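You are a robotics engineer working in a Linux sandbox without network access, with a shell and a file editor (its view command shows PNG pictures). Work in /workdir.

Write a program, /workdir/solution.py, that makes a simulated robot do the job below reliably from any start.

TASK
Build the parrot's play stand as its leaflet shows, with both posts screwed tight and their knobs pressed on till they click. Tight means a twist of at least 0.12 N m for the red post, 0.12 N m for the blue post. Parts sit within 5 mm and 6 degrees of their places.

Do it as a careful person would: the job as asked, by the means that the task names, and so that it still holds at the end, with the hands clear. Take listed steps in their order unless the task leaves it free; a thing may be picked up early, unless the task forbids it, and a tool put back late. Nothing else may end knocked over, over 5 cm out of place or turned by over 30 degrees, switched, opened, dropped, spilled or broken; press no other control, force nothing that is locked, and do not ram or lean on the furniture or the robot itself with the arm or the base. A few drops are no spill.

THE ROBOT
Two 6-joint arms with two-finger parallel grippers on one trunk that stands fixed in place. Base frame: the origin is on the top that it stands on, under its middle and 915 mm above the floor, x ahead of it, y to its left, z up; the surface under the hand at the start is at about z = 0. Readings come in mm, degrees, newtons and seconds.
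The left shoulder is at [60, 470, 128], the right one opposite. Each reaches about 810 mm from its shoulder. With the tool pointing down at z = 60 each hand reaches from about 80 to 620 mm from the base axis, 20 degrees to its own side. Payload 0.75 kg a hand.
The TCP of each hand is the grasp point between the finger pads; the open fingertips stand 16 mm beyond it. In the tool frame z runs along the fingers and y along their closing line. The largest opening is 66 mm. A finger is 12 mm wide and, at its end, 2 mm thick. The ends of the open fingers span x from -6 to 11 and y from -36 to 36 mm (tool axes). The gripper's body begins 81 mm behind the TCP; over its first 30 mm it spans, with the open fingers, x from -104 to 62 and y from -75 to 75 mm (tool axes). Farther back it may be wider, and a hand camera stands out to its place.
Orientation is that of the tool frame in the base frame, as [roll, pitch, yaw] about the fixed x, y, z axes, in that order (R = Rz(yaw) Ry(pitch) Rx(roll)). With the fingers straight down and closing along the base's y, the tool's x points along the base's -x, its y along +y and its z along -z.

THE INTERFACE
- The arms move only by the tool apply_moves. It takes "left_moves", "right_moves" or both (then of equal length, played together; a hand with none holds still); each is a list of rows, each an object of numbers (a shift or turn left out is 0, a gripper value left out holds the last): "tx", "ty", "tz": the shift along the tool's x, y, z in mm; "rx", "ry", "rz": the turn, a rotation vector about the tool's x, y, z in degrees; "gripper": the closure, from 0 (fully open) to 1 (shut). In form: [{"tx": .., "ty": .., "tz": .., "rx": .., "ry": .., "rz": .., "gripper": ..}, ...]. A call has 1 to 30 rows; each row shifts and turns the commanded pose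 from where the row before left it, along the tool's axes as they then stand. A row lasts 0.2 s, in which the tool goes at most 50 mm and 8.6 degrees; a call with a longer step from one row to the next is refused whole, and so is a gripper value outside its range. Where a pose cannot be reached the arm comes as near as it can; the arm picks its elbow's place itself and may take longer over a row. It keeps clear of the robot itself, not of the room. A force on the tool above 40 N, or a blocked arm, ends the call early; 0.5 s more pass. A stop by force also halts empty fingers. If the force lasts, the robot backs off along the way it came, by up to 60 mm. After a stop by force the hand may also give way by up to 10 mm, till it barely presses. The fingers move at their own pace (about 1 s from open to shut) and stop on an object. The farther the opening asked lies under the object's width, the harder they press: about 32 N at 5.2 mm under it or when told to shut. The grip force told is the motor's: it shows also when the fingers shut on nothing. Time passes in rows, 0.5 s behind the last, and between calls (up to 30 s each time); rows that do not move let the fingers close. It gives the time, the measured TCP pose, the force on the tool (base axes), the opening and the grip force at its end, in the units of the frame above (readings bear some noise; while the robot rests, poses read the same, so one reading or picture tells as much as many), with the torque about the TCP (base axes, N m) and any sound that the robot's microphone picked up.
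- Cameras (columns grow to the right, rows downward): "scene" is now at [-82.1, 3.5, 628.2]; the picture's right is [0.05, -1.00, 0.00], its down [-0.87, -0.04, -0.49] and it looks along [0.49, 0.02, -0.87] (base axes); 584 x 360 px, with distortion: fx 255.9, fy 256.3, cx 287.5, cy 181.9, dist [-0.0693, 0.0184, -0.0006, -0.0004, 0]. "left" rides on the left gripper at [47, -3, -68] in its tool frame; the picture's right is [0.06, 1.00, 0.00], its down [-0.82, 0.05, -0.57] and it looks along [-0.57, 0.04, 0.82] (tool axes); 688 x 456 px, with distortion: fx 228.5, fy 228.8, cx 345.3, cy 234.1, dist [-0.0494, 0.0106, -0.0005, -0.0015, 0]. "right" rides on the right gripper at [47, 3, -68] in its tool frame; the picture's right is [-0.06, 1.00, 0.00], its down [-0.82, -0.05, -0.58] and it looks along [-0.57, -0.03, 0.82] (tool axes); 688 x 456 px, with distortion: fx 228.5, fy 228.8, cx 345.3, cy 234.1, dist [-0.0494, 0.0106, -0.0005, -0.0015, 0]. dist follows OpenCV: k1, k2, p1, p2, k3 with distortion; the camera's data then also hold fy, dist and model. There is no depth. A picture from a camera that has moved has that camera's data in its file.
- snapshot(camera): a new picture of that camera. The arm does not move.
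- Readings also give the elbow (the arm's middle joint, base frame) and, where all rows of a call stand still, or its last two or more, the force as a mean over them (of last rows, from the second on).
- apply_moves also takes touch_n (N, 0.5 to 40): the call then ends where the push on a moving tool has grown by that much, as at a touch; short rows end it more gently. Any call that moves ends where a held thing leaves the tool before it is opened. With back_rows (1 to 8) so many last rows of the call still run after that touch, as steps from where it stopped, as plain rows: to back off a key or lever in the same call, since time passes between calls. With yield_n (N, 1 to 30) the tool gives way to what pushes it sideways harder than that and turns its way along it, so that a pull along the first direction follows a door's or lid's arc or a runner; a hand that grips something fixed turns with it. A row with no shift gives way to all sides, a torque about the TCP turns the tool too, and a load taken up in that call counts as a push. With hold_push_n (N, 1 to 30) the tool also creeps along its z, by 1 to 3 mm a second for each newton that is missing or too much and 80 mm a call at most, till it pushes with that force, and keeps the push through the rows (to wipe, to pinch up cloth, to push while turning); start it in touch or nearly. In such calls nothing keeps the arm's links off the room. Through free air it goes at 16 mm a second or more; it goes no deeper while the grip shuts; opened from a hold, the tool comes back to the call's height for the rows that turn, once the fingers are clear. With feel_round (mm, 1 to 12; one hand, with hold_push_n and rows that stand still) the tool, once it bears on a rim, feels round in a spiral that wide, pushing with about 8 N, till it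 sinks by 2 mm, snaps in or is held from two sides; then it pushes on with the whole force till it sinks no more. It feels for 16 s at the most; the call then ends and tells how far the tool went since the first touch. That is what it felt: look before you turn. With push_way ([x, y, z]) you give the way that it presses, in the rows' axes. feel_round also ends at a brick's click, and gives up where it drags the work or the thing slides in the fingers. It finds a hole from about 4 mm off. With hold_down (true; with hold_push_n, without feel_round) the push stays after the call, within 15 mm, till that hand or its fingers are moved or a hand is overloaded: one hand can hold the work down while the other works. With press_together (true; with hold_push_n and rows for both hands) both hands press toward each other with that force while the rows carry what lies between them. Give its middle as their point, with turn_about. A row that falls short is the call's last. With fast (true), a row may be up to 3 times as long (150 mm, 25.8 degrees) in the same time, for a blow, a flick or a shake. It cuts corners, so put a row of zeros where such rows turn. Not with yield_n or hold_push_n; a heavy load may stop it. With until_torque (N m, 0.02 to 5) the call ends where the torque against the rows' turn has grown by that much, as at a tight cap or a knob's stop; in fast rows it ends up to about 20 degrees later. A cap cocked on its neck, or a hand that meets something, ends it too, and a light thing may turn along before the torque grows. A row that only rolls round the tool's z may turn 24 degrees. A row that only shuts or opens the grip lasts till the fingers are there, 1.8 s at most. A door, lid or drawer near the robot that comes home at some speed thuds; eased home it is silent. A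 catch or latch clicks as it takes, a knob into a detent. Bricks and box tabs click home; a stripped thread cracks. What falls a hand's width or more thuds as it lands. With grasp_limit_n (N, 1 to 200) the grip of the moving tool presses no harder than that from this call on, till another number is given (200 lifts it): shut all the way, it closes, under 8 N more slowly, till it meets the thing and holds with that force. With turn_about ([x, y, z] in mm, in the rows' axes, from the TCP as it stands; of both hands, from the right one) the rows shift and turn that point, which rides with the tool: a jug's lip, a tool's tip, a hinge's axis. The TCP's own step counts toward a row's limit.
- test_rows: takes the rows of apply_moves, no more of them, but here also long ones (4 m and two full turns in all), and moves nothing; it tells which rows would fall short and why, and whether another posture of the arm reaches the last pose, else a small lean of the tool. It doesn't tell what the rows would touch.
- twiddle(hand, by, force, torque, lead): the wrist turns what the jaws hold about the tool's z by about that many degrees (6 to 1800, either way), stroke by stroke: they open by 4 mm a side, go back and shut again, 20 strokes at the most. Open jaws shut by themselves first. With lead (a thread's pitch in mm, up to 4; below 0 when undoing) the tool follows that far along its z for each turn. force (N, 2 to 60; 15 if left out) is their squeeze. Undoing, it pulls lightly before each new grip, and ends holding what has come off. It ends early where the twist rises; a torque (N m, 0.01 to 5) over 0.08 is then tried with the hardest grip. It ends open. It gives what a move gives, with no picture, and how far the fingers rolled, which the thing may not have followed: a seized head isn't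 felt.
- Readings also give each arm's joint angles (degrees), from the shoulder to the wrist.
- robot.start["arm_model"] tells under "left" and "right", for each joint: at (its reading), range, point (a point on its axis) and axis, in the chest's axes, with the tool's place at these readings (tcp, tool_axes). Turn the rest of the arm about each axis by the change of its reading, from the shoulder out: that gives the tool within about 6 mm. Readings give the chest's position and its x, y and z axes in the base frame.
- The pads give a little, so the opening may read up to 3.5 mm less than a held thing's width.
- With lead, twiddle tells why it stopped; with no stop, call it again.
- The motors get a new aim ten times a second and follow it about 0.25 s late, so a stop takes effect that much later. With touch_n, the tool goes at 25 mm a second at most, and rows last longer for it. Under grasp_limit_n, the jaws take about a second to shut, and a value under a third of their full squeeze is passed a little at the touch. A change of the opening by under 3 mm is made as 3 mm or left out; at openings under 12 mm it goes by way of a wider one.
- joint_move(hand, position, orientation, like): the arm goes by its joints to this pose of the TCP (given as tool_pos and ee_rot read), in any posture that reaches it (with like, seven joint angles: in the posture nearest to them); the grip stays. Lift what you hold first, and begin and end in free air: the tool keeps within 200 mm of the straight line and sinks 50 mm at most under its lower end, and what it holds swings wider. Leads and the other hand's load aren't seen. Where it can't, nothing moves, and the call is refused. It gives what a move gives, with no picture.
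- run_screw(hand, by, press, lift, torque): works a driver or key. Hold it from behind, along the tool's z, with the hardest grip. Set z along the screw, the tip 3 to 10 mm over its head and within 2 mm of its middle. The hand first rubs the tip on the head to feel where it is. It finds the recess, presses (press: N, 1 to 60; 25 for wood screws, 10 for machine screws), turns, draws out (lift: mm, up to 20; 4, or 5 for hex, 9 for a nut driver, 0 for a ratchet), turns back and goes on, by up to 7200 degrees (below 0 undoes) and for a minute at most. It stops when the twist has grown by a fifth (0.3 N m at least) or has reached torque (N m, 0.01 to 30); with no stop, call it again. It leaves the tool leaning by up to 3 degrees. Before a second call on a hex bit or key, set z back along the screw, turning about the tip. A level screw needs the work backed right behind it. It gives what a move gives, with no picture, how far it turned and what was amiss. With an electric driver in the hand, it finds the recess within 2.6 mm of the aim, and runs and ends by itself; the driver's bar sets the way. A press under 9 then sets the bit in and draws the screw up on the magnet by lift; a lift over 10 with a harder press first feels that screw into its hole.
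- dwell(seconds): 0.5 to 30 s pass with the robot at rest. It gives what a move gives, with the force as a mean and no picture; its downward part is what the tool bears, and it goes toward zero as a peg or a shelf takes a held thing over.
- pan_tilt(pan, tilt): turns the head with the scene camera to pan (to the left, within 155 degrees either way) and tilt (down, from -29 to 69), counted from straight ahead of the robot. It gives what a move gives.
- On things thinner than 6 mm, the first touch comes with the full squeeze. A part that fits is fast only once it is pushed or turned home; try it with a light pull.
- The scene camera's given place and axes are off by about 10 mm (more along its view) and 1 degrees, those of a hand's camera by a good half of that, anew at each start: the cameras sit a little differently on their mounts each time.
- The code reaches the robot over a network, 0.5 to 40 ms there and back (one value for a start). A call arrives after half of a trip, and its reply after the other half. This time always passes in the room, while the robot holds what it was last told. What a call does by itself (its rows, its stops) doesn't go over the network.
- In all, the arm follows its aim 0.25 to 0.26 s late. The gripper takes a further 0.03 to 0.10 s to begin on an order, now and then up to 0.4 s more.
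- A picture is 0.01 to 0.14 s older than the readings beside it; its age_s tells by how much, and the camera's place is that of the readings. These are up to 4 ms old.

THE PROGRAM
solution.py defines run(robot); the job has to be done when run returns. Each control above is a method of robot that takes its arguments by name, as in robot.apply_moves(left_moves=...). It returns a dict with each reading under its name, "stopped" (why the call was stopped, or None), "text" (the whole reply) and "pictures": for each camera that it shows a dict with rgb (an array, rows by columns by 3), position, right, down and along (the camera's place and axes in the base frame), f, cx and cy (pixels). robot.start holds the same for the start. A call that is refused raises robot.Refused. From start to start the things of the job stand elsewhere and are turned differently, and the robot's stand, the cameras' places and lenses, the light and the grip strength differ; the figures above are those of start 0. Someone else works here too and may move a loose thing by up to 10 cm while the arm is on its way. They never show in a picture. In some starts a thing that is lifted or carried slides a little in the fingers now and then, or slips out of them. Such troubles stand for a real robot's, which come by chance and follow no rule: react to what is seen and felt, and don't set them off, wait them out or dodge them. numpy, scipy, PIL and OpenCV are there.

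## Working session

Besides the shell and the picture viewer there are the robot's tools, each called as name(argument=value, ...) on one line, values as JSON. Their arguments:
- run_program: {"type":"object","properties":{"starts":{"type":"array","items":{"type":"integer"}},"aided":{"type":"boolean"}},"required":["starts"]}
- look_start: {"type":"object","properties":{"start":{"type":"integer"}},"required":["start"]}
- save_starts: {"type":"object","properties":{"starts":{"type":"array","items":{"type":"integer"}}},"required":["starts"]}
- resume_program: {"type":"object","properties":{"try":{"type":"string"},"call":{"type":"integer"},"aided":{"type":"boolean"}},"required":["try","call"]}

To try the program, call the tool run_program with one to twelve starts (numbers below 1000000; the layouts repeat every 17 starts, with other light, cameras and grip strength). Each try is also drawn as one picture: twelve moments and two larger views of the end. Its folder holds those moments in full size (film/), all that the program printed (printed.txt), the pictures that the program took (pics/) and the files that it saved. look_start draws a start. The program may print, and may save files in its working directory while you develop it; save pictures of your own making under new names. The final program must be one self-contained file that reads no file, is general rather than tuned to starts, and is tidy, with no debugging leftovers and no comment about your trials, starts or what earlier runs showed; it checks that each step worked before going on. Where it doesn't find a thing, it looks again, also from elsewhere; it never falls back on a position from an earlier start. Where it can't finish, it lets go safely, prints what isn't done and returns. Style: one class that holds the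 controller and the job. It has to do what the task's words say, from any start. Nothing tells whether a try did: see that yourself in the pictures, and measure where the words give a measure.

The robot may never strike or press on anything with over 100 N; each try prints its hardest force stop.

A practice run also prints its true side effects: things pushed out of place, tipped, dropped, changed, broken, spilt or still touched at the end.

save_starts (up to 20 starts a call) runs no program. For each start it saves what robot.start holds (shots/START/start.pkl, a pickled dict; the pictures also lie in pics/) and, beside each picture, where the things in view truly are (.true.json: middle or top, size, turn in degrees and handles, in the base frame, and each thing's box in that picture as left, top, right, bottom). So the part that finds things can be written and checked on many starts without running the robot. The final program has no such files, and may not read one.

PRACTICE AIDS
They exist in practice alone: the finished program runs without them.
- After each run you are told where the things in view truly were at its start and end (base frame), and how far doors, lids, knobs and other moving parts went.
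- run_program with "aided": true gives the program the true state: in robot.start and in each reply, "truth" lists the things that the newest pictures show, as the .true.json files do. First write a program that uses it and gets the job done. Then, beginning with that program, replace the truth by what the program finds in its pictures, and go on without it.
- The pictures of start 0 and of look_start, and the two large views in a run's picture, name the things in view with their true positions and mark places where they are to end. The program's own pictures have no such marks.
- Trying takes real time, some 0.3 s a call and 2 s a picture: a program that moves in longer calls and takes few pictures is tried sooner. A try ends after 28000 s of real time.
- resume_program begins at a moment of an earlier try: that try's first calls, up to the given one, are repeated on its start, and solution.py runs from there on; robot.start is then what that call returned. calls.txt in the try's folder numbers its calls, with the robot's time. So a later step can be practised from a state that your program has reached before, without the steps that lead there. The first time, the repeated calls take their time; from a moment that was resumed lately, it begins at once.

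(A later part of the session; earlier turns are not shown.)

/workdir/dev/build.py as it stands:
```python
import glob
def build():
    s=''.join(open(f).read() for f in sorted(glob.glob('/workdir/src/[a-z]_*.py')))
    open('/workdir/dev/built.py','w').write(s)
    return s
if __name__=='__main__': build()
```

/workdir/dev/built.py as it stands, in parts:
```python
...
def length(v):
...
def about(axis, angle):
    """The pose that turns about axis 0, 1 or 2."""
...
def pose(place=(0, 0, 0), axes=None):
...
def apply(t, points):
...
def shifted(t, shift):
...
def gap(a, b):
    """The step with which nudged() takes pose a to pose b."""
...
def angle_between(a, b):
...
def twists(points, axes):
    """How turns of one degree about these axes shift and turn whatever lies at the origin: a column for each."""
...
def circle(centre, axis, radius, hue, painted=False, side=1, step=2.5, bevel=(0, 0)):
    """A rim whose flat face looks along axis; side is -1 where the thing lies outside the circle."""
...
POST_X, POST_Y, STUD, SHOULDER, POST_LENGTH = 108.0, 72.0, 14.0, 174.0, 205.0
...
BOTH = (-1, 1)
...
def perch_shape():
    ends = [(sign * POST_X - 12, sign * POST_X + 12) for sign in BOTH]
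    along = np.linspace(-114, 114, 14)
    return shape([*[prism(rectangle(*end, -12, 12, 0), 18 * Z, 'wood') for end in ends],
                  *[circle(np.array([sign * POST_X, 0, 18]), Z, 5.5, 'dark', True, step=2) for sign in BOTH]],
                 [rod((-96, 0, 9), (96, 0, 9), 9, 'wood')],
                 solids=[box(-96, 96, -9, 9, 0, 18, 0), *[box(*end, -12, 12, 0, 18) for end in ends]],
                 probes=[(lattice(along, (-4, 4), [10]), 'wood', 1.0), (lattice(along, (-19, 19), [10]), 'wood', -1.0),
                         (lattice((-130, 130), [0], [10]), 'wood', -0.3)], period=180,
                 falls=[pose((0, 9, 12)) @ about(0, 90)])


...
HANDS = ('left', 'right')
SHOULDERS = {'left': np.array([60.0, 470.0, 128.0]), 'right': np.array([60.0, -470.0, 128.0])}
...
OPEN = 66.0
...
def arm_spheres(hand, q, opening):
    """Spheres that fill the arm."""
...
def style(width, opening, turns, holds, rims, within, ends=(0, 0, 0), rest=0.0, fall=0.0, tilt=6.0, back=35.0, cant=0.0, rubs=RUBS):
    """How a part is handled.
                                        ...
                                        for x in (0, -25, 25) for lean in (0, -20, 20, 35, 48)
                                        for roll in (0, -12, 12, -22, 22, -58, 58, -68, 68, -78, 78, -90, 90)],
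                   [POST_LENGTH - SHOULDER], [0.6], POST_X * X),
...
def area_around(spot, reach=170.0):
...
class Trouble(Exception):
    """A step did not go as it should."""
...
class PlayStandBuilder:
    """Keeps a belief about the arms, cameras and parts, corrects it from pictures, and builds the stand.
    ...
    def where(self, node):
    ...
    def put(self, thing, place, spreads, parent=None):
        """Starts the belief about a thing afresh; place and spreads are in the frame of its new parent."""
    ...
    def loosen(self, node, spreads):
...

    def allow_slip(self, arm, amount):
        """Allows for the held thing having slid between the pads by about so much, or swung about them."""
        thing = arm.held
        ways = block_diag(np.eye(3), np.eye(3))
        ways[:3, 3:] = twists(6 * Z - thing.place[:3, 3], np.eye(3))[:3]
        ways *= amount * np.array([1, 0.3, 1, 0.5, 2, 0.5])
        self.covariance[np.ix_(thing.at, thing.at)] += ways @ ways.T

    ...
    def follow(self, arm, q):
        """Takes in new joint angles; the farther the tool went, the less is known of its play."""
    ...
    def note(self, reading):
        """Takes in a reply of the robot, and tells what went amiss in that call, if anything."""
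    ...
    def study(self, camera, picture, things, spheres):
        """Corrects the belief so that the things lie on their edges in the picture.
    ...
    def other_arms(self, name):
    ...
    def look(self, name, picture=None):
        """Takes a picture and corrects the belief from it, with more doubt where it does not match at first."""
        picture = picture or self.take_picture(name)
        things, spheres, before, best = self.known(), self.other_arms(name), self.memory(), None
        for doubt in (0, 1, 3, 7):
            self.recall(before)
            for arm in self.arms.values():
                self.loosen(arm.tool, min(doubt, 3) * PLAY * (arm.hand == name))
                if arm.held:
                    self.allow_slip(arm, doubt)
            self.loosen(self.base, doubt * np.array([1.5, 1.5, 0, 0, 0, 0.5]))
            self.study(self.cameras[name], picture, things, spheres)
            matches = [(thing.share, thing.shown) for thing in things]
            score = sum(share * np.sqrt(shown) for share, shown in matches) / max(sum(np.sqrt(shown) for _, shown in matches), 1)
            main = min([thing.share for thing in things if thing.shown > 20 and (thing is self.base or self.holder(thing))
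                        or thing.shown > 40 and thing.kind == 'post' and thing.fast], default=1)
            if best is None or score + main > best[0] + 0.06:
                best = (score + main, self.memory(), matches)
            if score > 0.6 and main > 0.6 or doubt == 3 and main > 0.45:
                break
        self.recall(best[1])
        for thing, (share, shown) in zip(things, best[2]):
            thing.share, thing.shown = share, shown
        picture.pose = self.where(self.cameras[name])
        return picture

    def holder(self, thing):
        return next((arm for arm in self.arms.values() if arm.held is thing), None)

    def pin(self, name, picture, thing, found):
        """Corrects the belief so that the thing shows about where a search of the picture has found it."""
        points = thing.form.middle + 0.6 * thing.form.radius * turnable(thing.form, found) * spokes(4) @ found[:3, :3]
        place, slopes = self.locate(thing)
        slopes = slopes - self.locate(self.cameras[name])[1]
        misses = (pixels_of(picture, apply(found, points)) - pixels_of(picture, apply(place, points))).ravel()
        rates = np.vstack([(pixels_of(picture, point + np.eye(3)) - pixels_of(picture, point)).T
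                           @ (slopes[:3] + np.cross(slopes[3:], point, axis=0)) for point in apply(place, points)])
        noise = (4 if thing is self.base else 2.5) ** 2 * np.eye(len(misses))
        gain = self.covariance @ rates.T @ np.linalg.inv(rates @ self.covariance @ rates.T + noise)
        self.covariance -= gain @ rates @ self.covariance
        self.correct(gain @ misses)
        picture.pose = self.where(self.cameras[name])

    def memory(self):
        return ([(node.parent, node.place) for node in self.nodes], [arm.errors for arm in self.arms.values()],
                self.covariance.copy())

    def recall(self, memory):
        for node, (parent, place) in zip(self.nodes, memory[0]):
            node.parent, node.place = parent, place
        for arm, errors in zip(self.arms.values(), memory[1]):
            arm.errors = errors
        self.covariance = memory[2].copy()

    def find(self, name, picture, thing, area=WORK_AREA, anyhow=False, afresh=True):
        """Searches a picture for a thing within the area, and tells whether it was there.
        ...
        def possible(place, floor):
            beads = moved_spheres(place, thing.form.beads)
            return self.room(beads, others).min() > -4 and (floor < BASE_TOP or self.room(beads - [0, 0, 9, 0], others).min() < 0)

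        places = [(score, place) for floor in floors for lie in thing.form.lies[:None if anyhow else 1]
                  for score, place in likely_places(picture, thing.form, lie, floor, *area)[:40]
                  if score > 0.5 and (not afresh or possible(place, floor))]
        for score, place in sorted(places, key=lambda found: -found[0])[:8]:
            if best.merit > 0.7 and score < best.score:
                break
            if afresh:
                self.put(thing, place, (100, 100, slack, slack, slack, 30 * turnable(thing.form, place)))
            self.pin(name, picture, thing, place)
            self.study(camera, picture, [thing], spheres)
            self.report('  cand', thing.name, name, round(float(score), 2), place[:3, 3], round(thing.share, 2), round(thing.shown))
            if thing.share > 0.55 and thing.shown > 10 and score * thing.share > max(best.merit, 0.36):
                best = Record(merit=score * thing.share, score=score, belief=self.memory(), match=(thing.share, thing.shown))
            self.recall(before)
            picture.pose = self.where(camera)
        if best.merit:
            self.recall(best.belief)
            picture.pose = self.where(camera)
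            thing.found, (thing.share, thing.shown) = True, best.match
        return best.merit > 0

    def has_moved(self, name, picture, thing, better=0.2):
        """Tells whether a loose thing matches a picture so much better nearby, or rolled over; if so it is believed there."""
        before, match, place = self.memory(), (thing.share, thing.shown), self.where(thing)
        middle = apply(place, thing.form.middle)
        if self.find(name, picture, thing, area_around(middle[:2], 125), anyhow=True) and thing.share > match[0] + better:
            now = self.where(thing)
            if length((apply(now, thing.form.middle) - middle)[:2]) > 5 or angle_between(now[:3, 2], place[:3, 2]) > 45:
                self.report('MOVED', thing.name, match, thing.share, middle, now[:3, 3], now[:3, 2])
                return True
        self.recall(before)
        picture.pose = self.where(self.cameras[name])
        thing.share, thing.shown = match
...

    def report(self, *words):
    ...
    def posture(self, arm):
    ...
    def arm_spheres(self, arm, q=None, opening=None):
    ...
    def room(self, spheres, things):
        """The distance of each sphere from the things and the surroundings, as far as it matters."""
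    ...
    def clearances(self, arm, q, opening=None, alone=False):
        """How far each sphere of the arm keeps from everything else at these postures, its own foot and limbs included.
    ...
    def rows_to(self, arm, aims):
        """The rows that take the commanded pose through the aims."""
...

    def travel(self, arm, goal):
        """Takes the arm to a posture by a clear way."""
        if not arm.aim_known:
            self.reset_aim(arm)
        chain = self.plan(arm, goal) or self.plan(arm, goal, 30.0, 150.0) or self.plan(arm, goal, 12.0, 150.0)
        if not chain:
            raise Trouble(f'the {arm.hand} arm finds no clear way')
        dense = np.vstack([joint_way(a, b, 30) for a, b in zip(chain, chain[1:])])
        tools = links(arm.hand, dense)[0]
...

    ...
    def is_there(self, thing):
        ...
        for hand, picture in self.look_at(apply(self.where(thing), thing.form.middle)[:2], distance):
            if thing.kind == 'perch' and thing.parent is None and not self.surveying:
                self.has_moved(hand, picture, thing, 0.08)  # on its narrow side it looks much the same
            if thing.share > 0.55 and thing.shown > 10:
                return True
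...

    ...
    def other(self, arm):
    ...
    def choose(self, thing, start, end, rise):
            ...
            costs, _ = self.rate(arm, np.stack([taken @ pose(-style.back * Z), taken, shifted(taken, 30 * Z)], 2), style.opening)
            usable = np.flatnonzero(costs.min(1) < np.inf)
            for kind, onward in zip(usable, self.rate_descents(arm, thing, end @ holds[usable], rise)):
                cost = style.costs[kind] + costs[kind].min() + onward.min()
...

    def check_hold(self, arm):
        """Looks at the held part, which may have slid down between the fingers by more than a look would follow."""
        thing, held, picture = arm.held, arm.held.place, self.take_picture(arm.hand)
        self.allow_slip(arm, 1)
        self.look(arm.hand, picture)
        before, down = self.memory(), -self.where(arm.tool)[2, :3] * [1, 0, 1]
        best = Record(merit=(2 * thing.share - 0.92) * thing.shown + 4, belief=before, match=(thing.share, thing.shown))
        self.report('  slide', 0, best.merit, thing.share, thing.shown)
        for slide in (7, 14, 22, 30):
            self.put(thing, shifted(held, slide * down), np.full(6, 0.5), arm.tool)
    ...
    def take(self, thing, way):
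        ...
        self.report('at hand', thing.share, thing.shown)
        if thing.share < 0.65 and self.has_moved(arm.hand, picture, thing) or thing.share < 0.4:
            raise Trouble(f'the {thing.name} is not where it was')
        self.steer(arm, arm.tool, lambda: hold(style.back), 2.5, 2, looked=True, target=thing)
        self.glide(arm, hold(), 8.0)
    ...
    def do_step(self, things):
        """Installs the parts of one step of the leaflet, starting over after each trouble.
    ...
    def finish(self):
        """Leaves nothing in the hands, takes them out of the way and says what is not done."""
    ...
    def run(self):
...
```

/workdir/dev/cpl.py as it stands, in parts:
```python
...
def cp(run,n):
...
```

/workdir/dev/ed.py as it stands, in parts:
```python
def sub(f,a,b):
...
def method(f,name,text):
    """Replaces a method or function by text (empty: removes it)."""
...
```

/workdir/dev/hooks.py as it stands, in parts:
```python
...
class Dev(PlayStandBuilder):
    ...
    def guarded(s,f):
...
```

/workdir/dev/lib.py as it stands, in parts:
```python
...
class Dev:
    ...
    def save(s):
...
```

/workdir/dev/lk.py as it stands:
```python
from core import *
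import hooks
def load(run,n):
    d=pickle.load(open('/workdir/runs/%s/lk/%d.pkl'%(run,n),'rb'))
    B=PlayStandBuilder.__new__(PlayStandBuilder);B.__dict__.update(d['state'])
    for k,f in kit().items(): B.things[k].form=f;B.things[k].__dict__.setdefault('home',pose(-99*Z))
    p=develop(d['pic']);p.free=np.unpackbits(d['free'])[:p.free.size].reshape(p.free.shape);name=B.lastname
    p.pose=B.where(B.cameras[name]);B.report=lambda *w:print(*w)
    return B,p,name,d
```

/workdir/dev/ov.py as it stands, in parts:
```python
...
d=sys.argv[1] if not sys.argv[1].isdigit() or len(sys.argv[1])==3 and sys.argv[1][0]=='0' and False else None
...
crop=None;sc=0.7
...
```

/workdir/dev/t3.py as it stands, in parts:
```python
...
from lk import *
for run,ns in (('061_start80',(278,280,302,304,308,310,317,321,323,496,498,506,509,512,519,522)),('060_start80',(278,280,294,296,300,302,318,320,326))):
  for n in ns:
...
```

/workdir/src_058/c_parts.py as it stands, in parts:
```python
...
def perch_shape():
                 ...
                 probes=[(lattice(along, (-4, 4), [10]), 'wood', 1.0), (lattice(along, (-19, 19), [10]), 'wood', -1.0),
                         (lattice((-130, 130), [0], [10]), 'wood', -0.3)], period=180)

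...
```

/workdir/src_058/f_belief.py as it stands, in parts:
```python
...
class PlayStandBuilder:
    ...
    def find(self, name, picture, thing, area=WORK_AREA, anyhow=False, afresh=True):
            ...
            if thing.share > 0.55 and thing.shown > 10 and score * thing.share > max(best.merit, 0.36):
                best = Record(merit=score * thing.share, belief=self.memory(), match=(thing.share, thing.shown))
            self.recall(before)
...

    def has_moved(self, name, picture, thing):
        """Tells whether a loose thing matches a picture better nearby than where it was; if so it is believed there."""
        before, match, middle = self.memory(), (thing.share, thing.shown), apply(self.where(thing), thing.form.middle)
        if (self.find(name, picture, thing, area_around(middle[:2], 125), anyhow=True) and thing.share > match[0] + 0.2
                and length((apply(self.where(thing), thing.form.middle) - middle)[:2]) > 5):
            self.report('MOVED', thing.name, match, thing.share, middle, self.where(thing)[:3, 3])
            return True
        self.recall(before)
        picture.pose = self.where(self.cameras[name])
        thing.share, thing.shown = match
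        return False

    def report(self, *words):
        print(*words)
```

```bash
cd /workdir; grep -v "  look\|  miss" runs/063_start91/out.txt | cut -c1-170 | grep -B8 -A4 "TROUBLE"; python3 - <<'E'
import sys; sys.path.insert(0,'dev')
from ed import *
sub('c_',"""*[circle(np.array([sign * POST_X, 0, 18]), Z, 5.5, 'dark', True, step=2) for sign in BOTH]],""",
"""*[circle(sign * POST_X * X + 9 * (Z + way), way, 5.5, 'dark', True, step=2) for sign in BOTH for way in (Z, -Z)]],""")
E
python3 dev/build.py
cat > dev/t5.py <<'E'
import sys,glob; sys.path.insert(0,'dev')
from lk import *
def rolls(B,name,p,t,step=20):
    before,place=B.memory(),t.place;out=[]
    for roll in range(0,180,step):
        t.place=place@pose(9*Z)@about(0,roll)@pose(-9*Z)
        ways=np.c_[twists(t.place[:3,2]*9,t.place[:3,:1].T)[:3].T*8,8*t.place[:3,:1].T].T
        B.covariance[np.ix_(t.at,t.at)]+=ways@ways.T
        B.loosen(t,(1.5,1.5,1.5,0.5,0.5,0.5))
        B.study(B.cameras[name],p,[t],B.other_arms(name))
        out.append(((2*t.share-1)*t.shown,t.share,t.shown,angle_between(B.where(t)[:3,2],Z)))
        B.recall(before)
    return np.array(out)
def go(run,ns):
  for n in ns:
    try: B,p,name,d=load(run,n)
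    except Exception as e: continue
    if name=='scene': continue
    t=B.things['perch'];tr=[u for u in d['truth'] if u['name']=='perch']
    if not tr or not t.found: continue
    PlayStandBuilder.look(B,name,p)
    if t.shown<30: continue
    t0=time.time();o=rolls(B,name,p,t);k=o[:,0].argmax();f=lambda a:min(a,180-a)
    print(run[:3],n,name[0],'H' if B.holder(t) else ' ','own' if B.holder(t) and B.holder(t).hand==name else '   ','true %2d got %2d'%(f(tr[0]['tilt']),f(o[k,3])),'BAD' if abs(f(tr[0]['tilt'])-f(o[k,3]))>12 else '   ',o[:,0].round().astype(int),'%.2f %.1fs'%(o[k,1],time.time()-t0))
if __name__=='__main__':
    go('063_start96',(279,280,282,291,299,301,305,307,309,315,318,320,322,323,325,326,328,329,349,350,382,383))
    go('061_start80',(280,289,292,304,308,317,321,332,334,336,337,339,340))
    go('062_start80',(304,310,312,321,324,326,327))
E
python3 dev/t5.py
```

```text
 109   160 slid [ 2.85 -0.26 -3.35  0.08  2.13 -0.28] 0.75 61.0
 109   160 CHECKPOINT hover real 232
 112   166   aim [-4.37  6.92 -4.37  6.92  2.73  1.59 14.64] 8.19
 115   168   aim [-0.05 -0.84 -0.05 -0.84 -0.18  0.11  4.61] 0.84
 118   170 rim [ 0.86 -0.81  0.86 -0.81 -0.13  0.1  -7.17] -7.17
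 121   171 rim [ 1.18 -1.51  1.18 -1.51 -0.32 -0.05 -2.94] -2.94
 125   174 left at [ 1.18 -1.49  6.73 -0.55 -0.18 -0.06] 0.95 121.0
 125   174 screw right 1.35 [-28.28  28.28 167.  ]
 125   174 TROUBLE the left arm finds no clear way
 125   174 CHECKPOINT trouble real 272
 133   200 screw right 1.26 [-28.28  28.28 167.  ]
 142   214 twist 0.1 299.1 0.14 False 4.92
 147   226 twist 0.1 298.7 0.12 False 3.42
063 280 r       true  0 got  1     [113 113  73  75  76  76  72  70 114] 0.93 0.2s
063 282 r       true  0 got  1     [143 143  94  97  96 101  98  87 143] 0.95 0.2s
063 291 r H own true  0 got  0     [127 119  72  68  85  77  64  58 127] 0.96 0.3s
063 301 l       true 37 got 35     [45 56 61 66 68 79 89 85 74] 0.75 0.2s
063 305 l       true 37 got 79 BAD [112 118 100 101  93  83  86  96  98] 0.93 0.2s
063 307 l       true 37 got 15 BAD [52 50 49 27 45 75 27 54 56] 0.75 0.2s
063 309 l       true 37 got 88 BAD [ 27   9  13 -20  -4  -5   8   0 -38] 0.61 0.3s
063 315 l       true 37 got 88 BAD [ 26 -27  14 -15  -7   1   6  -5 -44] 0.61 0.3s
063 318 l H own true 21 got 88 BAD [32 32 11  5 14 15 21 21 22] 0.66 0.3s
063 320 l H own true 69 got  2 BAD [44 37 14 13 17  9 18 32 38] 0.71 0.3s
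063 322 l H own true 69 got  1 BAD [43 40 22 15 18 14 21 30 38] 0.71 0.3s
063 323 r H     true 69 got 68     [ 62  63 131 128 128 126  49  56  75] 0.85 0.2s
063 325 l H own true 69 got 70     [29 19 17 63 72 15 11 36 28] 0.80 0.2s
063 326 r H     true 69 got 67     [ 60  53 126 125 126 122  57  63  57] 0.84 0.2s
063 328 l H own true 67 got 67     [21 26 72 76 68 65 14 30 27] 0.81 0.3s
063 329 r H     true 67 got 67     [ 66  68 127 126 127 125  68  71  75] 0.86 0.2s
063 349 l H own true 62 got 60     [26 18 67 66 62  9 13 21 17] 0.78 0.3s
063 350 r H     true 62 got 68     [ 67  67 112 113 116 121  61  60  60] 0.83 0.3s
063 382 l H own true 62 got 17 BAD [15 21 20 14 13 10 14 11 17] 0.63 0.2s
063 383 r H     true 62 got 62     [ 89  86 134 136 138 138  84  97 100] 0.86 0.3s
061 280 l       true  0 got  3     [101 101 101  50  49  55  58  56  97] 0.84 0.3s
061 289 l H own true  0 got  0     [113 113  43  49  71  55  59  50 113] 0.98 0.3s
061 292 l H own true 68 got 68     [110 109  49  55  70  56  73  50 112] 0.97 0.3s
061 304 l       true 90 got 85     [107  57  58  97 152 124  84  31 105] 0.93 0.2s
061 308 l       true 90 got 85     [ 11  18  17   8  58 104  42  15  11] 0.84 0.2s
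061 317 l       true 90 got 76 BAD [66 65 48 40 71 88 70 53 43] 0.79 0.2s
061 321 l       true 90 got 76 BAD [ 88  88  78 104  96  86  92  75  85] 0.82 0.2s
061 332 l H own true 90 got 84     [38 34 24 31 51 44 58 35 27] 0.74 0.3s
061 334 l H own true 89 got 60 BAD [30 32 25 29 24 36 39 28 29] 0.64 0.3s
061 336 l H own true 89 got 60 BAD [30 23 27 29  2 31 33 24 22] 0.62 0.2s
061 337 r H     true 89 got  1 BAD [78 76 74 74 76 74 74 74 78] 0.92 0.2s
061 339 l H own true 89 got 87     [33 30 23 37 58 59 35 29 44] 0.75 0.3s
061 340 r H     true 89 got  0 BAD [79 79 79 79 79 79 79 79 79] 0.92 0.1s
062 304 l       true 90 got 83     [155 107  71 111 111  66  58 107 116] 0.94 0.2s
062 310 r       true 90 got 87     [101  92  31  55  29  53  32  43 103] 0.89 0.2s
062 312 r       true 90 got 86     [125 125  79  70  70  82  80  77 126] 0.91 0.2s
062 321 r H own true 89 got 89     [114 114  67  66  68  52  49  75 119] 0.95 0.2s
062 324 r H own true  1 got  1     [127 127  58  80  65  55  66  70 125] 0.98 0.2s
062 326 r H own true  1 got  1     [125 123  42  75  67  52  65  65 124] 0.97 0.3s
062 327 l H     true  1 got  1     [141 139 146  81  82  85  77 134 142] 0.95 0.2s
```

```bash
cd /workdir; cp src_058/d_vision.py src/d_vision.py; python3 - <<'E'
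import sys; sys.path.insert(0,'dev')
from ed import *
sub('c_',", period=180,\n                 falls=[pose((0, 9, 12)) @ about(0, 90)])",", period=180)")
sub('e_',"for roll in (0, -12, 12, -22, 22, -58, 58, -68, 68, -78, 78, -90, 90)],","for roll in np.arange(-88, 89, 11)],")
sub('f_',"""            if best.merit > 0.7 and score < best.score:
                break
""","")
sub('f_',"""            self.recall(before)
            picture.pose = self.where(camera)
        if best.merit:""","""            self.recall(before)
            picture.pose = self.where(camera)
            if best.merit > 0.7:
                break
        if best.merit:""")
sub('f_',"Record(merit=score * thing.share, score=score, belief","Record(merit=score * thing.share, belief")
sub('f_',"""            self.study(camera, picture, [thing], spheres)
""","""            self.study(camera, picture, [thing], spheres)
            self.check_roll(name, picture, thing)
""")
method('f_','has_moved','''
    def has_moved(self, name, picture, thing):
        """Tells whether a loose thing matches a picture better nearby than where it was; if so it is believed there."""
        before, match, middle = self.memory(), (thing.share, thing.shown), apply(self.where(thing), thing.form.middle)
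        if (self.find(name, picture, thing, area_around(middle[:2], 125), anyhow=True) and thing.share > match[0] + 0.2
                and length((apply(self.where(thing), thing.form.middle) - middle)[:2]) > 5):
            self.report('MOVED', thing.name, match, thing.share, middle, self.where(thing)[:3, 3])
            return True
        self.recall(before)
        picture.pose = self.where(self.cameras[name])
        thing.share, thing.shown = match
        return False
''')
sub('h_',"""            if thing.kind == 'perch' and thing.parent is None and not self.surveying:
                self.has_moved(hand, picture, thing, 0.08)  # on its narrow side it looks much the same
""","")
sub('f_',"""            thing.share, thing.shown = share, shown
        picture.pose = self.where(self.cameras[name])
        return picture
""","""            thing.share, thing.shown = share, shown
            self.check_roll(name, picture, thing)
        picture.pose = self.where(self.cameras[name])
        return picture

    def try_guesses(self, name, picture, thing, places, ways, better):
        \"\"\"Believes a thing at the one of these places that leads to the best match, if that beats the present one by so much.

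        The columns of ways tell how far and in which ways each guess may be off.
        \"\"\"
        before = self.memory()
        best = Record(merit=(2 * thing.share - 1) * thing.shown + better, belief=before, match=(thing.share, thing.shown))
        for place in places:
            self.put(thing, place, np.full(6, 0.5), thing.parent)
            self.covariance[np.ix_(thing.at, thing.at)] += ways @ ways.T
            self.study(self.cameras[name], picture, [thing], self.other_arms(name))
            merit = (2 * thing.share - 1) * thing.shown
            if merit > best.merit and thing.share > 0.6:
                best = Record(merit=merit, belief=self.memory(), match=(thing.share, thing.shown))
            self.recall(before)
        self.recall(best.belief)
        thing.share, thing.shown = best.match

    def check_roll(self, name, picture, thing):
        \"\"\"A loose perch looks much the same however it has rolled about its length, so a poor match tries all ways.\"\"\"
        if thing.kind == 'perch' and thing.parent is not self.base and name in HANDS and thing.shown > 80 and thing.share < 0.85:
            places = thing.place @ pose(thing.form.middle) @ about(0, np.arange(0, 360, 20.0)) @ pose(-thing.form.middle)
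            roll = twists(thing.place[:3, :3] @ thing.form.middle, thing.place[:3, :1].T)[:, 0] * [1, 1, 1, 0, 0, 0]
            ways = np.c_[8 * (roll + np.r_[0, 0, 0, thing.place[:3, 0]]), np.r_[4 * thing.place[:3, 0], 0, 0, 0], np.diag([2, 2, 2, 1, 1, 1])]
            old = thing.place
            self.try_guesses(name, picture, thing, places[places[:, 2, 2] * (-1 if thing.parent else 1) > 0], ways, 20)
            self.report('  roll', name, gap(old, thing.place), thing.share, thing.shown)
""")
sub('g_',"""    def travel(self, arm, goal):
        \"\"\"Takes the arm to a posture by a clear way.\"\"\"
""","""    def travel(self, arm, goal, insist=True):
        \"\"\"Takes the arm to a posture by a clear way; if it insists, the other arm has to make room.\"\"\"
""")
sub('g_',"""        if not chain:
            raise Trouble(f'the {arm.hand} arm finds no clear way')
""","""        if not chain and insist and self.park(self.other(arm), insist=False):
            return self.travel(arm, goal, insist=False)
        if not chain:
            raise Trouble(f'the {arm.hand} arm finds no clear way')
""")
method('g_','park','''
    def park(self, arm, insist=True):
        """Takes an arm out of the way, and tells whether it had to move."""
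        rest = np.array([8 * np.sign(SHOULDERS[arm.hand][1]), -32, 100, 0, 92, 0])
        away = np.abs(self.posture(arm) - rest).max() > 5
        if away:
            self.travel(arm, rest, insist)
        return away
''')
sub('i_',"""            usable = np.flatnonzero(costs.min(1) < np.inf)
""","""            costs[np.abs(taken[..., 2, 1]) > 0.4] = np.inf  # the fingers have to close about level
            usable = np.flatnonzero(costs.min(1) < np.inf)
""")
E
python3 dev/build.py; python3 dev/offline3.py 0 2 4 7 12 2>&1 | sed -E 's/\([0-9.]+s\)//g' > /tmp/after2.txt; diff /tmp/after.txt /tmp/after2.txt
cat > dev/t6.py <<'E'
import sys,glob; sys.path.insert(0,'dev')
from lk import *
def go(run,ns):
  for n in ns:
    try: B,p,name,d=load(run,n)
    except Exception as e: continue
    if name=='scene': continue
    t=B.things['perch'];tr=[u for u in d['truth'] if u['name']=='perch'];B.report=lambda *w:0
    if not tr: continue
    f=lambda a:min(a,180-a);was=f(angle_between(B.where(t)[:3,2],Z));t0=time.time()
    PlayStandBuilder.look(B,name,p)
    if not t.found: B.find(name,p,t,area_around(np.array(tr[0]['centre'][:2])),anyhow=True)
    if t.shown<30: continue
    got=f(angle_between(B.where(t)[:3,2],Z))
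    print(run[:3],n,name[0],'H' if B.holder(t) else ' ','own' if B.holder(t) and B.holder(t).hand==name else '   ','true %2d was %2d got %2d'%(f(tr[0]['tilt']),was,got),'BAD' if abs(f(tr[0]['tilt'])-got)>12 else '   ',(apply(B.where(t),9*Z)-tr[0]['centre']).round(),'%.2f %.1fs'%(t.share,time.time()-t0))
if __name__=='__main__':
    go('063_start96',(299,301,305,307,309,315,318,320,322,323,325,326,382,383))
    go('061_start80',(302,304,308,317,321,332,334,336,337,339,340))
    go('060_start80',(294,296,318,320))
E
python3 dev/t6.py
```

```text
19c19
<  red post 2.4l blue post 2.2l yellow ring 5.5r green ring 5.8l perch 1.0l red knob 0.0l blue knob 0.3l side 1 1.2r side 2 1.2r rung 1 0.2r rung 2 0.2r rung 3 0.1r rung 4 0.2r cup 1 10.0l cup 2 inf
---
>  red post 2.4l blue post 2.2l yellow ring 5.5r green ring 5.8l perch 1.1l red knob 0.0l blue knob 0.3l side 1 1.2r side 2 1.2r rung 1 0.2r rung 2 0.2r rung 3 0.1r rung 4 0.2r cup 1 10.0l cup 2 inf
063 299 l       true 37 was  8 got 35     [-3. -1. -1.] 0.91 0.7s
063 301 l       true 37 was 89 got 32     [-3. -0. -4.] 0.82 0.5s
063 305 l       true 37 was 89 got 37     [ 6. -4. -5.] 0.97 0.5s
063 307 l       true 37 was 89 got 46     [ 3. -4. -4.] 0.83 0.6s
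063 309 l       true 37 was 89 got 36     [ 2. -3. -1.] 0.95 0.8s
063 315 l       true 37 was 89 got 36     [ 2. -3.  0.] 0.95 0.7s
063 318 l H own true 21 was 89 got 20     [ 2. -4.  2.] 0.95 0.9s
063 320 l H own true 69 was  0 got 71     [-0. -9.  2.] 0.83 0.5s
063 322 l H own true 69 was  0 got 71     [-1. -9.  2.] 0.84 0.5s
063 323 r H     true 69 was  0 got 69     [-1. -2.  1.] 0.86 0.7s
063 325 l H own true 69 was  0 got 69     [-1. -4.  0.] 0.78 0.5s
063 326 r H     true 69 was  0 got 68     [-0. -2. -1.] 0.85 0.5s
063 382 l H own true 62 was 10 got  7 BAD [ 1. -3.  1.] 0.60 0.5s
063 383 r H     true 62 was  7 got 62     [-1. -1.  0.] 0.89 0.6s
061 302 l       true 90 was 68 got 85     [ 1.  1. -0.] 0.92 0.7s
061 304 l       true 90 was  2 got 86     [ 1.  1. -0.] 0.96 0.5s
061 308 l       true 90 was  2 got 84     [ 3. -0. -1.] 0.88 0.5s
061 317 l       true 90 was  3 got  3 BAD [25. -2. -4.] 0.68 0.5s
061 321 l       true 90 was  3 got 86     [17. -2. -7.] 0.96 0.5s
061 332 l H own true 90 was  3 got 87     [16. -0. -3.] 0.83 0.5s
061 334 l H own true 89 was  0 got 89     [15.  1. -3.] 0.73 0.6s
061 336 l H own true 89 was  0 got 88     [15.  2. -2.] 0.73 0.9s
061 337 r H     true 89 was  0 got  1 BAD [21.  3.  0.] 0.90 0.3s
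061 339 l H own true 89 was  0 got 87     [10.  1. -2.] 0.87 0.8s
061 340 r H     true 89 was  0 got  0 BAD [21.  3.  0.] 0.94 0.1s
060 294 l       true  0 was  3 got  0     [ 2. -0.  0.] 0.81 0.7s
060 296 l       true  0 was  0 got  0     [ 2. -0.  0.] 0.74 0.5s
060 318 l       true  0 was  5 got  0     [ 2. -0.  0.] 0.77 0.6s
060 320 l       true  0 was  0 got  0     [ 2. -0.  0.] 0.74 0.5s
```

```bash
cd /workdir; python3 - <<'E'
import sys; sys.path.insert(0,'dev')
from ed import *
method('f_','check_roll','''
    def check_roll(self, name, picture, thing):
        """A loose perch looks much the same however it has rolled about its length, so a poor match tries all ways."""
        if thing.kind == 'perch' and thing.parent is not self.base and name in HANDS and thing.shown > 80 and thing.share < 0.85:
            old = thing.place
            places = thing.place @ pose(thing.form.middle) @ about(0, np.arange(0, 360, 20.0)) @ pose(-thing.form.middle)
            ways = np.c_[block_diag(4 * thing.place[:3, :1], 8 * thing.place[:3, :1]), np.diag([2, 2, 2, 1, 1, 1])]
            self.try_guesses(name, picture, thing, places[places[:, 2, 2] * (-1 if thing.parent else 1) > 0], ways, 20)
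            self.report('  roll', name, gap(old, thing.place), thing.share, thing.shown)
''')
sub('f_',"            old = thing.place\n","")
sub('f_',"            self.report('  roll', name, gap(old, thing.place), thing.share, thing.shown)\n","            self.report('  roll', name, angle_between(self.where(thing)[:3, 2], Z), thing.share, thing.shown)\n")
method('f_','allow_slip','''
    def slips(self, thing):
        """Columns for the ways in which a held thing slides between the pads, or swings about them."""
        ways = np.eye(6)
        ways[:3, 3:] = twists(6 * Z - thing.place[:3, 3], np.eye(3))[:3]
        return ways * [1, 0.3, 1, 0.5, 2, 0.5]

    def allow_slip(self, arm, amount):
        ways = amount * self.slips(arm.held)
        self.covariance[np.ix_(arm.held.at, arm.held.at)] += ways @ ways.T
''')
method('i_','check_hold','''
    def check_hold(self, arm):
        """Looks at the held part, which may have slid down between the fingers by more than a look would follow."""
        thing, held, down = arm.held, arm.held.place, -self.where(arm.tool)[2, :3] * [1, 0, 1]
        self.allow_slip(arm, 1)
        picture = self.look(arm.hand)
        self.try_guesses(arm.hand, picture, thing, shifted(held, np.outer((7, 14, 22, 30), down)),
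                         np.c_[np.r_[4 * down, 0, 0, 0], 2 * self.slips(thing)], 0.08 * thing.shown + 4)
''')
sub('i_',"""        if thing.share < 0.65 and self.has_moved(arm.hand, picture, thing) or thing.share < 0.4:
            raise""","""        if thing.share < 0.65 and self.has_moved(arm.hand, picture, thing) or thing.share < 0.4:
            thing.found = False
            raise""")
E
python3 dev/build.py; python3 dev/t6.py | grep -c BAD
cat > solution.py <<'E'
import sys; sys.path.insert(0,'/workdir/dev')
from hooks import *
def run(robot):
    B=Dev(robot,'/workdir/runs/063_start96/cp/292.pkl');B.limit=560;B.most_troubles=5
    B.guarded(lambda:(B.do_step([B.things['perch']]),B.finish()))
E
```

```text
6
```

resume_program(try="063_start96", call=292, aided=true)

```text
start 96: the program ran to its end; ended at 466 s after 43 calls; force stops 0; side effects: none; picture: runs/064_start96/film.png
truly, at the start (base frame, mm): play stand base middle [267.0, -91.0, 18.0], turned -89.0 degrees; ladder side middle [355.0, -372.0, 72.0], turned 4.0 degrees; ladder side middle [415.0, -368.0, 72.0], turned 4.0 degrees; ladder rung middle [252.0, -326.0, 12.0], turned -86.0 degrees; ladder rung middle [256.0, -386.0, 12.0], turned -86.0 degrees; ladder rung middle [261.0, -446.0, 12.0], turned -86.0 degrees; ladder rung middle [265.0, -505.0, 12.0], turned -86.0 degrees; treat cup middle [197.0, 327.0, 22.0], turned -93.0 degrees; treat cup middle [193.0, 237.0, 22.0], turned -93.0 degrees; yellow chew ring middle [404.0, -489.0, 13.0], turned -86.0 degrees; green chew ring middle [275.0, 199.0, 13.0], turned -93.0 degrees; perch middle [277.0, 136.0, 14.0], turned -3.0 degrees; red post middle [370.0, 319.0, 111.0], turned -93.0 degrees; red knob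 middle [283.0, 333.0, 18.0], turned -93.0 degrees; blue post middle [367.0, 244.0, 111.0], turned -93.0 degrees; blue knob middle [280.0, 271.0, 18.0], turned -93.0 degrees
truly, at the end (base frame, mm): play stand base middle [263.0, -92.0, 18.0], turned -90.0 degrees; ladder side middle [355.0, -372.0, 72.0], turned 4.0 degrees; ladder side middle [415.0, -368.0, 72.0], turned 4.0 degrees; ladder rung middle [252.0, -326.0, 12.0], turned -86.0 degrees; ladder rung middle [256.0, -386.0, 12.0], turned -86.0 degrees; ladder rung middle [261.0, -446.0, 12.0], turned -86.0 degrees; ladder rung middle [265.0, -505.0, 12.0], turned -86.0 degrees; treat cup middle [197.0, 327.0, 22.0], turned -93.0 degrees; treat cup middle [193.0, 237.0, 22.0], turned -93.0 degrees; yellow chew ring middle [335.0, 15.0, 34.0], turned -116.0 degrees; green chew ring middle [333.0, -200.0, 34.0], turned -155.0 degrees; perch middle [334.0, -93.0, 195.0], turned -90.0 degrees; red post middle [335.0, 16.0, 115.0], turned -59.0 degrees; red knob middle [283.0, 333.0, 18.0], turned -93.0 degrees; blue post middle [334.0, -200.0, 115.0], turned -113.0 degrees; blue knob middle [280.0, 271.0, 18.0], turned -93.0 degrees
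Not done: red knob, blue knob, side 1, side 2, rung 1, rung 2, rung 3, rung 4, cup 1, cup 2
```

```bash
cd /workdir; grep -v "  look\|  miss" runs/064_start96/out.txt | cut -c1-150 | head -50
```

```text
 299   420   roll left 39.58 0.89 193.98
 299   420   cand perch left 0.95 [315.27 122.84   2.5 ] 0.89 194
 302   423 scene bb:83/314 rk:100/19 bk:100/19 pp:76/110 s1:88/78 s2:89/84 r1:85/44 r2:69/43 r3:88/44 r4:85/43 c1:89/43 c2:94/44
 302   423 way perch 3.47 left [-3.11 -4.8  16.39]
 304   427 scene bb:83/314 rk:100/10 bk:100/12 pp:78/103 s1:87/78 s2:89/84 r1:85/44 r2:70/43 r3:76/44 r4:68/43 c1:90/43 c2:96/44
 305   427 left bb:85/242 rk:0/0 bk:0/0 pp:97/133 s1:64/26 s2:59/41 r1:50/19 r2:0/0 r3:97/8 r4:99/0 c1:0/0 c2:0/0
 307   429 at hand 0.94 132.03
 310   432 gripped perch 16.2 26.8
 312   434 in hand [-0.46  0.06 -1.17  0.03 -0.44 -0.13]
 314   440   roll left 0.66 0.74 80.47
 314   440 slid [-0.05  0.09 -0.02  0.08  0.03 -0.2 ] 0.74 80.47
 314   440 CHECKPOINT hover real 32
 316   444   roll left 0.73 0.71 80.45
 317   444   roll right 0.71 0.82 157.96
 317   444   aim [ 4.81 -4.52  5.37 -4.55 -0.36  0.7  15.43] 7.04
 319   446   roll left 0.45 0.68 80.47
 320   446   roll right 0.46 0.77 153.91
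 320   446   aim [ 0.73 -1.02  0.7  -1.    0.43  0.05  4.8 ] 1.25
 323   448   roll right 1.09 0.81 149.51
 323   448 rim [ 0.03 -0.7  -0.19 -0.67  0.89  0.64 -1.14] 0.54
 326   452 rim [ 0.82 -0.04 -0.01  0.09  1.98  0.83 -6.59] -2.86
 329   455   roll right 0.33 0.85 126.75
 329   455 rim [ 0.79 -0.11 -0.5  -0.1  -0.36  0.   -3.03] -2.35
 333   458 left at [-0.03  0.05 -0.16 -0.29 -0.27 -0.22] 0.95 156.05
 333   458 CHECKPOINT DONE perch real 58
 335   466 END real 64
```

```bash
cd /workdir; python3 dev/t6.py | grep BAD; cat > dev/carrydrop.py <<'E'
from hooks import *
class CarryDrop(Dev):
    """Emulates slip-outs during the carry: shares lists at which share of the way each one comes."""
    def carry(s,arm,ends,rise):
        s.armed=bool(s.shares.get(arm.held.name)) and rise!=25
        try: return super().carry(arm,ends,rise)
        finally: s.armed=False
    def command(s,arm,aims,**o):
        if getattr(s,'armed',False) and arm.held:
            s.armed=False;share=s.shares[arm.held.name].pop(0);k=max(int(share*len(aims)),1);w=arm.held.style.width
            if k>2: super().command(arm,aims[:k-2],**o)
            s.report('DROP',arm.held.name,share,s.where(arm.held)[:3,3])
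            arm.closure=max(0,1-(w+6)/OPEN);rows=s.rows_to(arm,list(aims[max(k-2,0):k+1]));arm.closure=1.0
            s.robot.apply_moves(**{arm.hand+'_moves':rows})
            s.note(s.robot.apply_moves(**{arm.hand+'_moves':[{'gripper':1}]}))
            raise Trouble('drop failed')
        return super().command(arm,aims,**o)
E
cat > solution.py <<'E'
import sys; sys.path.insert(0,'/workdir/dev')
from carrydrop import *
def run(robot):
    B=CarryDrop(robot,'/workdir/runs/063_start96/cp/274.pkl');B.limit=700;B.most_troubles=9;B.shares={'perch':[0.35,0.6,0.85]}
    B.guarded(lambda:(B.do_step([B.things['perch']]),B.finish()))
E
```

```text
063 309 l       true 37 was 89 got 22 BAD [ 5. -4. -2.] 0.84 0.7s
063 315 l       true 37 was 89 got  1 BAD [ 3. -3. -1.] 0.83 0.7s
063 382 l H own true 62 was 10 got  7 BAD [ 1. -3.  1.] 0.60 0.4s
061 317 l       true 90 was  3 got  3 BAD [25. -2. -4.] 0.68 0.5s
061 337 r H     true 89 was  0 got  1 BAD [21.  3.  0.] 0.90 0.4s
061 340 r H     true 89 was  0 got  0 BAD [21.  3.  0.] 0.94 0.1s
```

resume_program(try="063_start96", call=274, aided=true)

```text
start 96: the program ran to its end; ended at 604 s after 127 calls; force stops 1, the hardest at 70 N; side effects: none; picture: runs/065_start96/film.png
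truly, at the start (base frame, mm): play stand base middle [267.0, -91.0, 18.0], turned -89.0 degrees; ladder side middle [355.0, -372.0, 72.0], turned 4.0 degrees; ladder side middle [415.0, -368.0, 72.0], turned 4.0 degrees; ladder rung middle [252.0, -326.0, 12.0], turned -86.0 degrees; ladder rung middle [256.0, -386.0, 12.0], turned -86.0 degrees; ladder rung middle [261.0, -446.0, 12.0], turned -86.0 degrees; ladder rung middle [265.0, -505.0, 12.0], turned -86.0 degrees; treat cup middle [197.0, 327.0, 22.0], turned -93.0 degrees; treat cup middle [193.0, 237.0, 22.0], turned -93.0 degrees; yellow chew ring middle [404.0, -489.0, 13.0], turned -86.0 degrees; green chew ring middle [275.0, 199.0, 13.0], turned -93.0 degrees; perch middle [277.0, 136.0, 14.0], turned -3.0 degrees; red post middle [370.0, 319.0, 111.0], turned -93.0 degrees; red knob middle [283.0, 333.0, 18.0], turned -93.0 degrees; blue post middle [367.0, 244.0, 111.0], turned -93.0 degrees; blue knob middle [280.0, 271.0, 18.0], turned -93.0 degrees
truly, at the end (base frame, mm): play stand base middle [263.0, -92.0, 18.0], turned -90.0 degrees; ladder side middle [355.0, -372.0, 72.0], turned 4.0 degrees; ladder side middle [415.0, -368.0, 72.0], turned 4.0 degrees; ladder rung middle [252.0, -326.0, 12.0], turned -86.0 degrees; ladder rung middle [256.0, -386.0, 12.0], turned -86.0 degrees; ladder rung middle [261.0, -446.0, 12.0], turned -86.0 degrees; ladder rung middle [265.0, -505.0, 12.0], turned -86.0 degrees; treat cup middle [197.0, 327.0, 22.0], turned -93.0 degrees; treat cup middle [193.0, 238.0, 22.0], turned -93.0 degrees; yellow chew ring middle [335.0, 15.0, 34.0], turned -116.0 degrees; green chew ring middle [333.0, -200.0, 34.0], turned -155.0 degrees; perch middle [382.0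, 46.0, 19.0], turned -83.0 degrees; red post middle [335.0, 16.0, 115.0], turned -59.0 degrees; red knob middle [283.0, 333.0, 18.0], turned -93.0 degrees; blue post middle [334.0, -200.0, 115.0], turned -113.0 degrees; blue knob middle [280.0, 272.0, 18.0], turned -93.0 degrees
Trouble with the perch: the perch has slipped out of the fingers
Trouble with the perch: the perch has slipped out of the fingers
Trouble with the perch: the perch has slipped out of the fingers
Trouble with the perch: no hand can take the perch to its place
Trouble with the perch: no hand can take the perch to its place
Trouble with the perch: no hand can take the perch to its place
Trouble with the perch: no hand can take the perch to its place
Trouble with the perch: stopped in row 24 (left hand): the force on the tool passed its limit at 70 N (the readings are from after the stop); the commanded pose is now the measured one
raise Trouble(f'the {thing.name} could not be put in its place')
built.Trouble: the perch could not be put in its place
```

```bash
cd /workdir; grep -v "  look\|  miss\|  roll\|  aim\|CHECKP\| scene \| left bb\| right bb" runs/065_start96/out.txt | cut -c1-150 | head -70
```

```text
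 275   382 way perch 3.32 right [ 2.5   3.37 17.34]
 282   397 at hand 0.97 158.37
 289   402 gripped perch 16.2 27.2
 291   404 in hand [-0.41 -0.04  2.34 -0.13 -0.71  0.13]
 292   406 DROP perch 0.35 [291.78 117.42 120.55]
 293   406    TEXT apply_moves heard: thud
 294   408 TROUBLE the perch has slipped out of the fingers
 301   421   cand perch left 0.85 [300.55 125.21   2.5 ] 0.94 190
 304   423 way perch 2.35 right [ 2.5   3.37 17.34]
 311   438 at hand 0.96 156.73
 314   441 gripped perch 16.2 27.0
 316   443 in hand [ 1.07  0.13  1.46 -1.27 -0.65 -0.23]
 317   446 DROP perch 0.6 [311.36  68.99 270.58]
 318   446    TEXT apply_moves heard: thud
 319   448 TROUBLE the perch has slipped out of the fingers
 325   456   cand perch right 0.65 [341.55  91.31   2.5 ] 0.64 91
 325   456   cand perch right 0.64 [319.55  81.31  26.  ] 0.58 93
 325   456   cand perch right 0.59 [359.55 -62.69  26.  ] 0.38 155
 329   463 way perch 3.97 left [-0.73 -8.51 12.79]
 334   469 at hand 0.97 134.89
 337   473 gripped perch 16.0 27.0
 339   474 in hand [ 1.75  0.13  1.15 -0.6  -0.71  0.1 ]
 340   479 DROP perch 0.85 [377.85  52.73 256.52]
 341   479    TEXT apply_moves heard: thud
 342   482 TROUBLE the perch has slipped out of the fingers
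 348   493   cand perch right 0.61 [384.58  41.     2.5 ] 0.64 112
 348   493   cand perch right 0.61 [386.58   7.     2.5 ] 0.49 135
 348   493   cand perch right 0.6 [384.58  25.     2.5 ] 0.51 122
 348   493   cand perch right 0.56 [380.58   3.    26.  ] 0.43 136
 348   493   cand perch right 0.56 [382.58 -15.    26.  ] 0.36 151
 348   493   cand perch right 0.55 [378.58  21.    26.  ] 0.49 124
 355   505 DOUBT perch 0.17 True [-0.24  0.31  0.23  0.35 -0.73  0.07]
 357   509 TROUBLE no hand can take the perch to its place
 365   524 DOUBT perch 0.15 True [-0.23 -0.01  0.14  0.15 -0.31 -0.1 ]
 367   529 TROUBLE no hand can take the perch to its place
 375   544 DOUBT perch 0.15 True [-0.24 -0.17  0.18  0.12 -0.16  0.09]
 377   548 TROUBLE no hand can take the perch to its place
 385   563 DOUBT perch 0.18 True [-0.23  0.16  0.24  0.1  -0.09  0.04]
 387   568 TROUBLE no hand can take the perch to its place
 395   583 DOUBT perch 0.17 True [-0.01 -0.08  0.1   0.04 -0.06  0.02]
 397   587 way perch 27.6 left [-30.02   7.88   9.28]
 401   594    TEXT apply_moves stopped in row 24 (left hand): the force on the tool passed its limit at 70 N (the readings are from after the stop); t
 401   604 TROUBLE stopped in row 24 (left hand): the force on the tool passed its limit at 70 N (the readings are from after the stop); the commanded
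 401   604 Traceback (most recent call last):
  File "/workdir/dev/built.py", line 2033, in do_step
    self.install(thing, troubles)
    ~~~~~~~~~~~~^^^^^^^^^^^^^^^^^
  File "/workdir/dev/built.py", line 2015, in install
    self.fetch(thing)
    ~~~~~~~~~~^^^^^^^
  File "/workdir/dev/built.py", line 1809, in fetch
    return self.take(thing, way)
           ~~~~~~~~~^^^^^^^^^^^^
  File "/workdir/dev/built.py", line 1610, in take
    come_over(0)
    ~~~~~~~~~^^^
  File "/workdir/dev/built.py", line 1604, in come_over
    self.reach(arm, shifted(hold(style.back), height * Z))
    ~~~~~~~~~~^^^^^^^^^^^^^^^^^^^^^^^^^^^^^^^^^^^^^^^^^^^^
  File "/workdir/dev/built.py", line 1550, in reach
    self.travel(arm, q)
    ~~~~~~~~~~~^^^^^^^^
  File "/workdir/dev/built.py", line 1322, in travel
    self.expect_free(self.track(arm, np.array([np.interp(times, clock, joint) for joint in dense.T]).T))
    ~~~~~~~~~~~~~~~~^^^^^^^^^^^^^^^^^^^^^^^^^^^^^^^^^^^^^^^^^^^^^^^^^^^^^^^^^^^^^^^^^^^^^^^^^^^^^^^^^^^^
  File "/workdir/dev/built.py", line 1326, in expect_free
    raise Trouble(stopped)
built.Trouble: stopped in row 24 (left hand): the force on the tool passed its limit at 70 N (the readings are from after the stop); the commanded pos

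During handling of the above exception, another exception occurred:
```

```bash
cd /workdir; python3 dev/ov.py 065_start96 s=0.6 325 348 350 396 >/dev/null; python3 - <<'E'
import sys,pickle; sys.path.insert(0,'dev')
from core import *
import hooks,glob
for n in (301,325,348,396):
    try: d=pickle.load(open('runs/065_start96/lk/%d.pkl'%n,'rb'))
    except: continue
    print(n,[(u['centre'],u['yaw'],u['tilt'],u.get('foot_top_z')) for u in d['truth'] if u['name']=='perch'])
E
cp dev/c.png dev/c1.png; python3 -c "
from PIL import Image
a=Image.open('/workdir/runs/065_start96/film.png');print(a.size);w,h=a.size;a.crop((0,int(h*0.55),w,h)).resize((1200,int(1200*h*0.45/w))).save('/workdir/dev/c2.png')"
```

```text
301 [([300.0, 130.0, 19.0], -14.0, 2, [5.0, 33.0])]
325 [([333.0, 90.0, 21.0], -34.0, 90, [0.0, 41.0])]
348 [([382.0, 46.0, 19.0], -83.0, 90, [0.0, 39.0])]
(1280, 1000)
```

View /workdir/dev/c1.png

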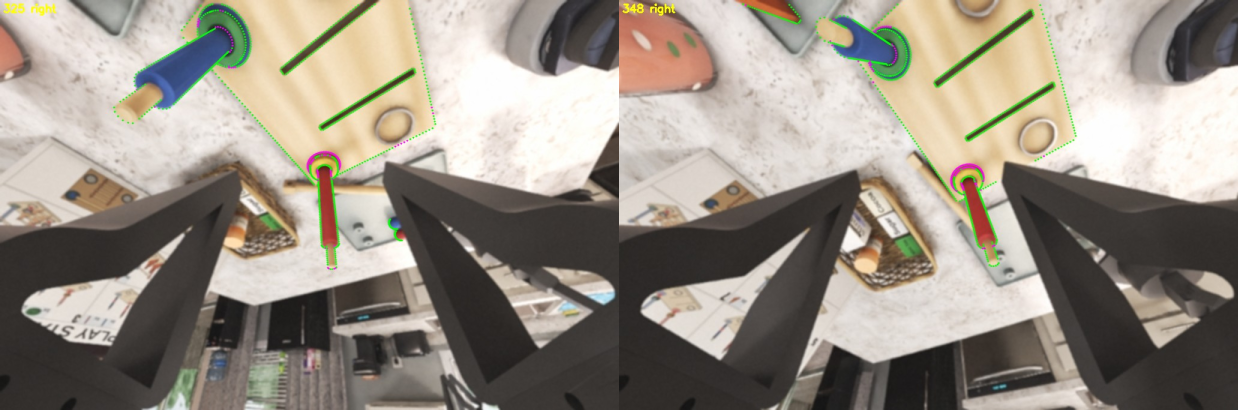

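```bash
cd /workdir; ls runs/065_start96/cp; cat > dev/t7.py <<'E'
import sys; sys.path.insert(0,'dev')
from cpl import *
B=cp('065_start96',401);arm=B.arms['left']
mv=pickle.load(open('runs/065_start96/moves.pkl','rb'))
for m in mv[-3:]: print(m[0],m[1].round(),m[2][-1].round(),m[3].round(),m[5],m[6],m[7])
print(B.where(arm.tool).round(2))
S=B.arm_spheres(arm);c=B.clearances(arm,B.posture(arm));k=c.argsort()[:5];print(k,c[k].round(),S[k].round())
print('lowest',S[(S[:,2]-S[:,3]).argsort()[:3]].round())
E
python3 dev/t7.py; tail -5 runs/065_start96/calls.txt | cut -c1-200; ls runs/065_start96/film | tail -4
```

```text
294.pkl
319.pkl
342.pkl
357.pkl
367.pkl
377.pkl
387.pkl
401.pkl
left [-52.   5.  82.   1.  77.   7.] [  7. -32. 100.   3.  90.  -3.] [  7. -32. 100.   3.  90.  -3.] None 14 396
left [  7. -32. 100.   3.  90.  -3.] [-38.  17. 111. -65.  35.  96.] [-38.  17. 111. -64.  35.  96.] None 19 398
left [-38.  17. 111. -64.  35.  96.] [-26.  58.  75. -76.  94.  39.] [-27.  52.  76. -76.  95.  39.] stopped in row 24 (left hand): the force on the tool passed its limit at 70 N (the readings are from after the stop); the commanded pose is now the measured one 26 401
[[ -0.79   0.07  -0.6  397.15]
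 [  0.61   0.02  -0.79  93.06]
 [ -0.04  -1.    -0.06  70.03]
 [  0.     0.     0.     1.  ]]
[99 83 80 77 76] [-61. -53. -52. -52. -49.] [[518. 251.  82.  48.]
 [518. 157.  62.  15.]
 [531. 142.  63.  15.]
 [540. 124.  63.  15.]
 [539. 124.  81.  15.]]
lowest [[454. 167.  12.  16.]
 [458. 163.  13.  16.]
 [452. 166.  33.  16.]]
397 587.3 s snapshot
398 594.2 s apply_moves
399 594.2 s snapshot
400 594.5 s snapshot
401 604.3 s apply_moves
08_523s.png
09_548s.png
10_581s.png
11_604s.png
```

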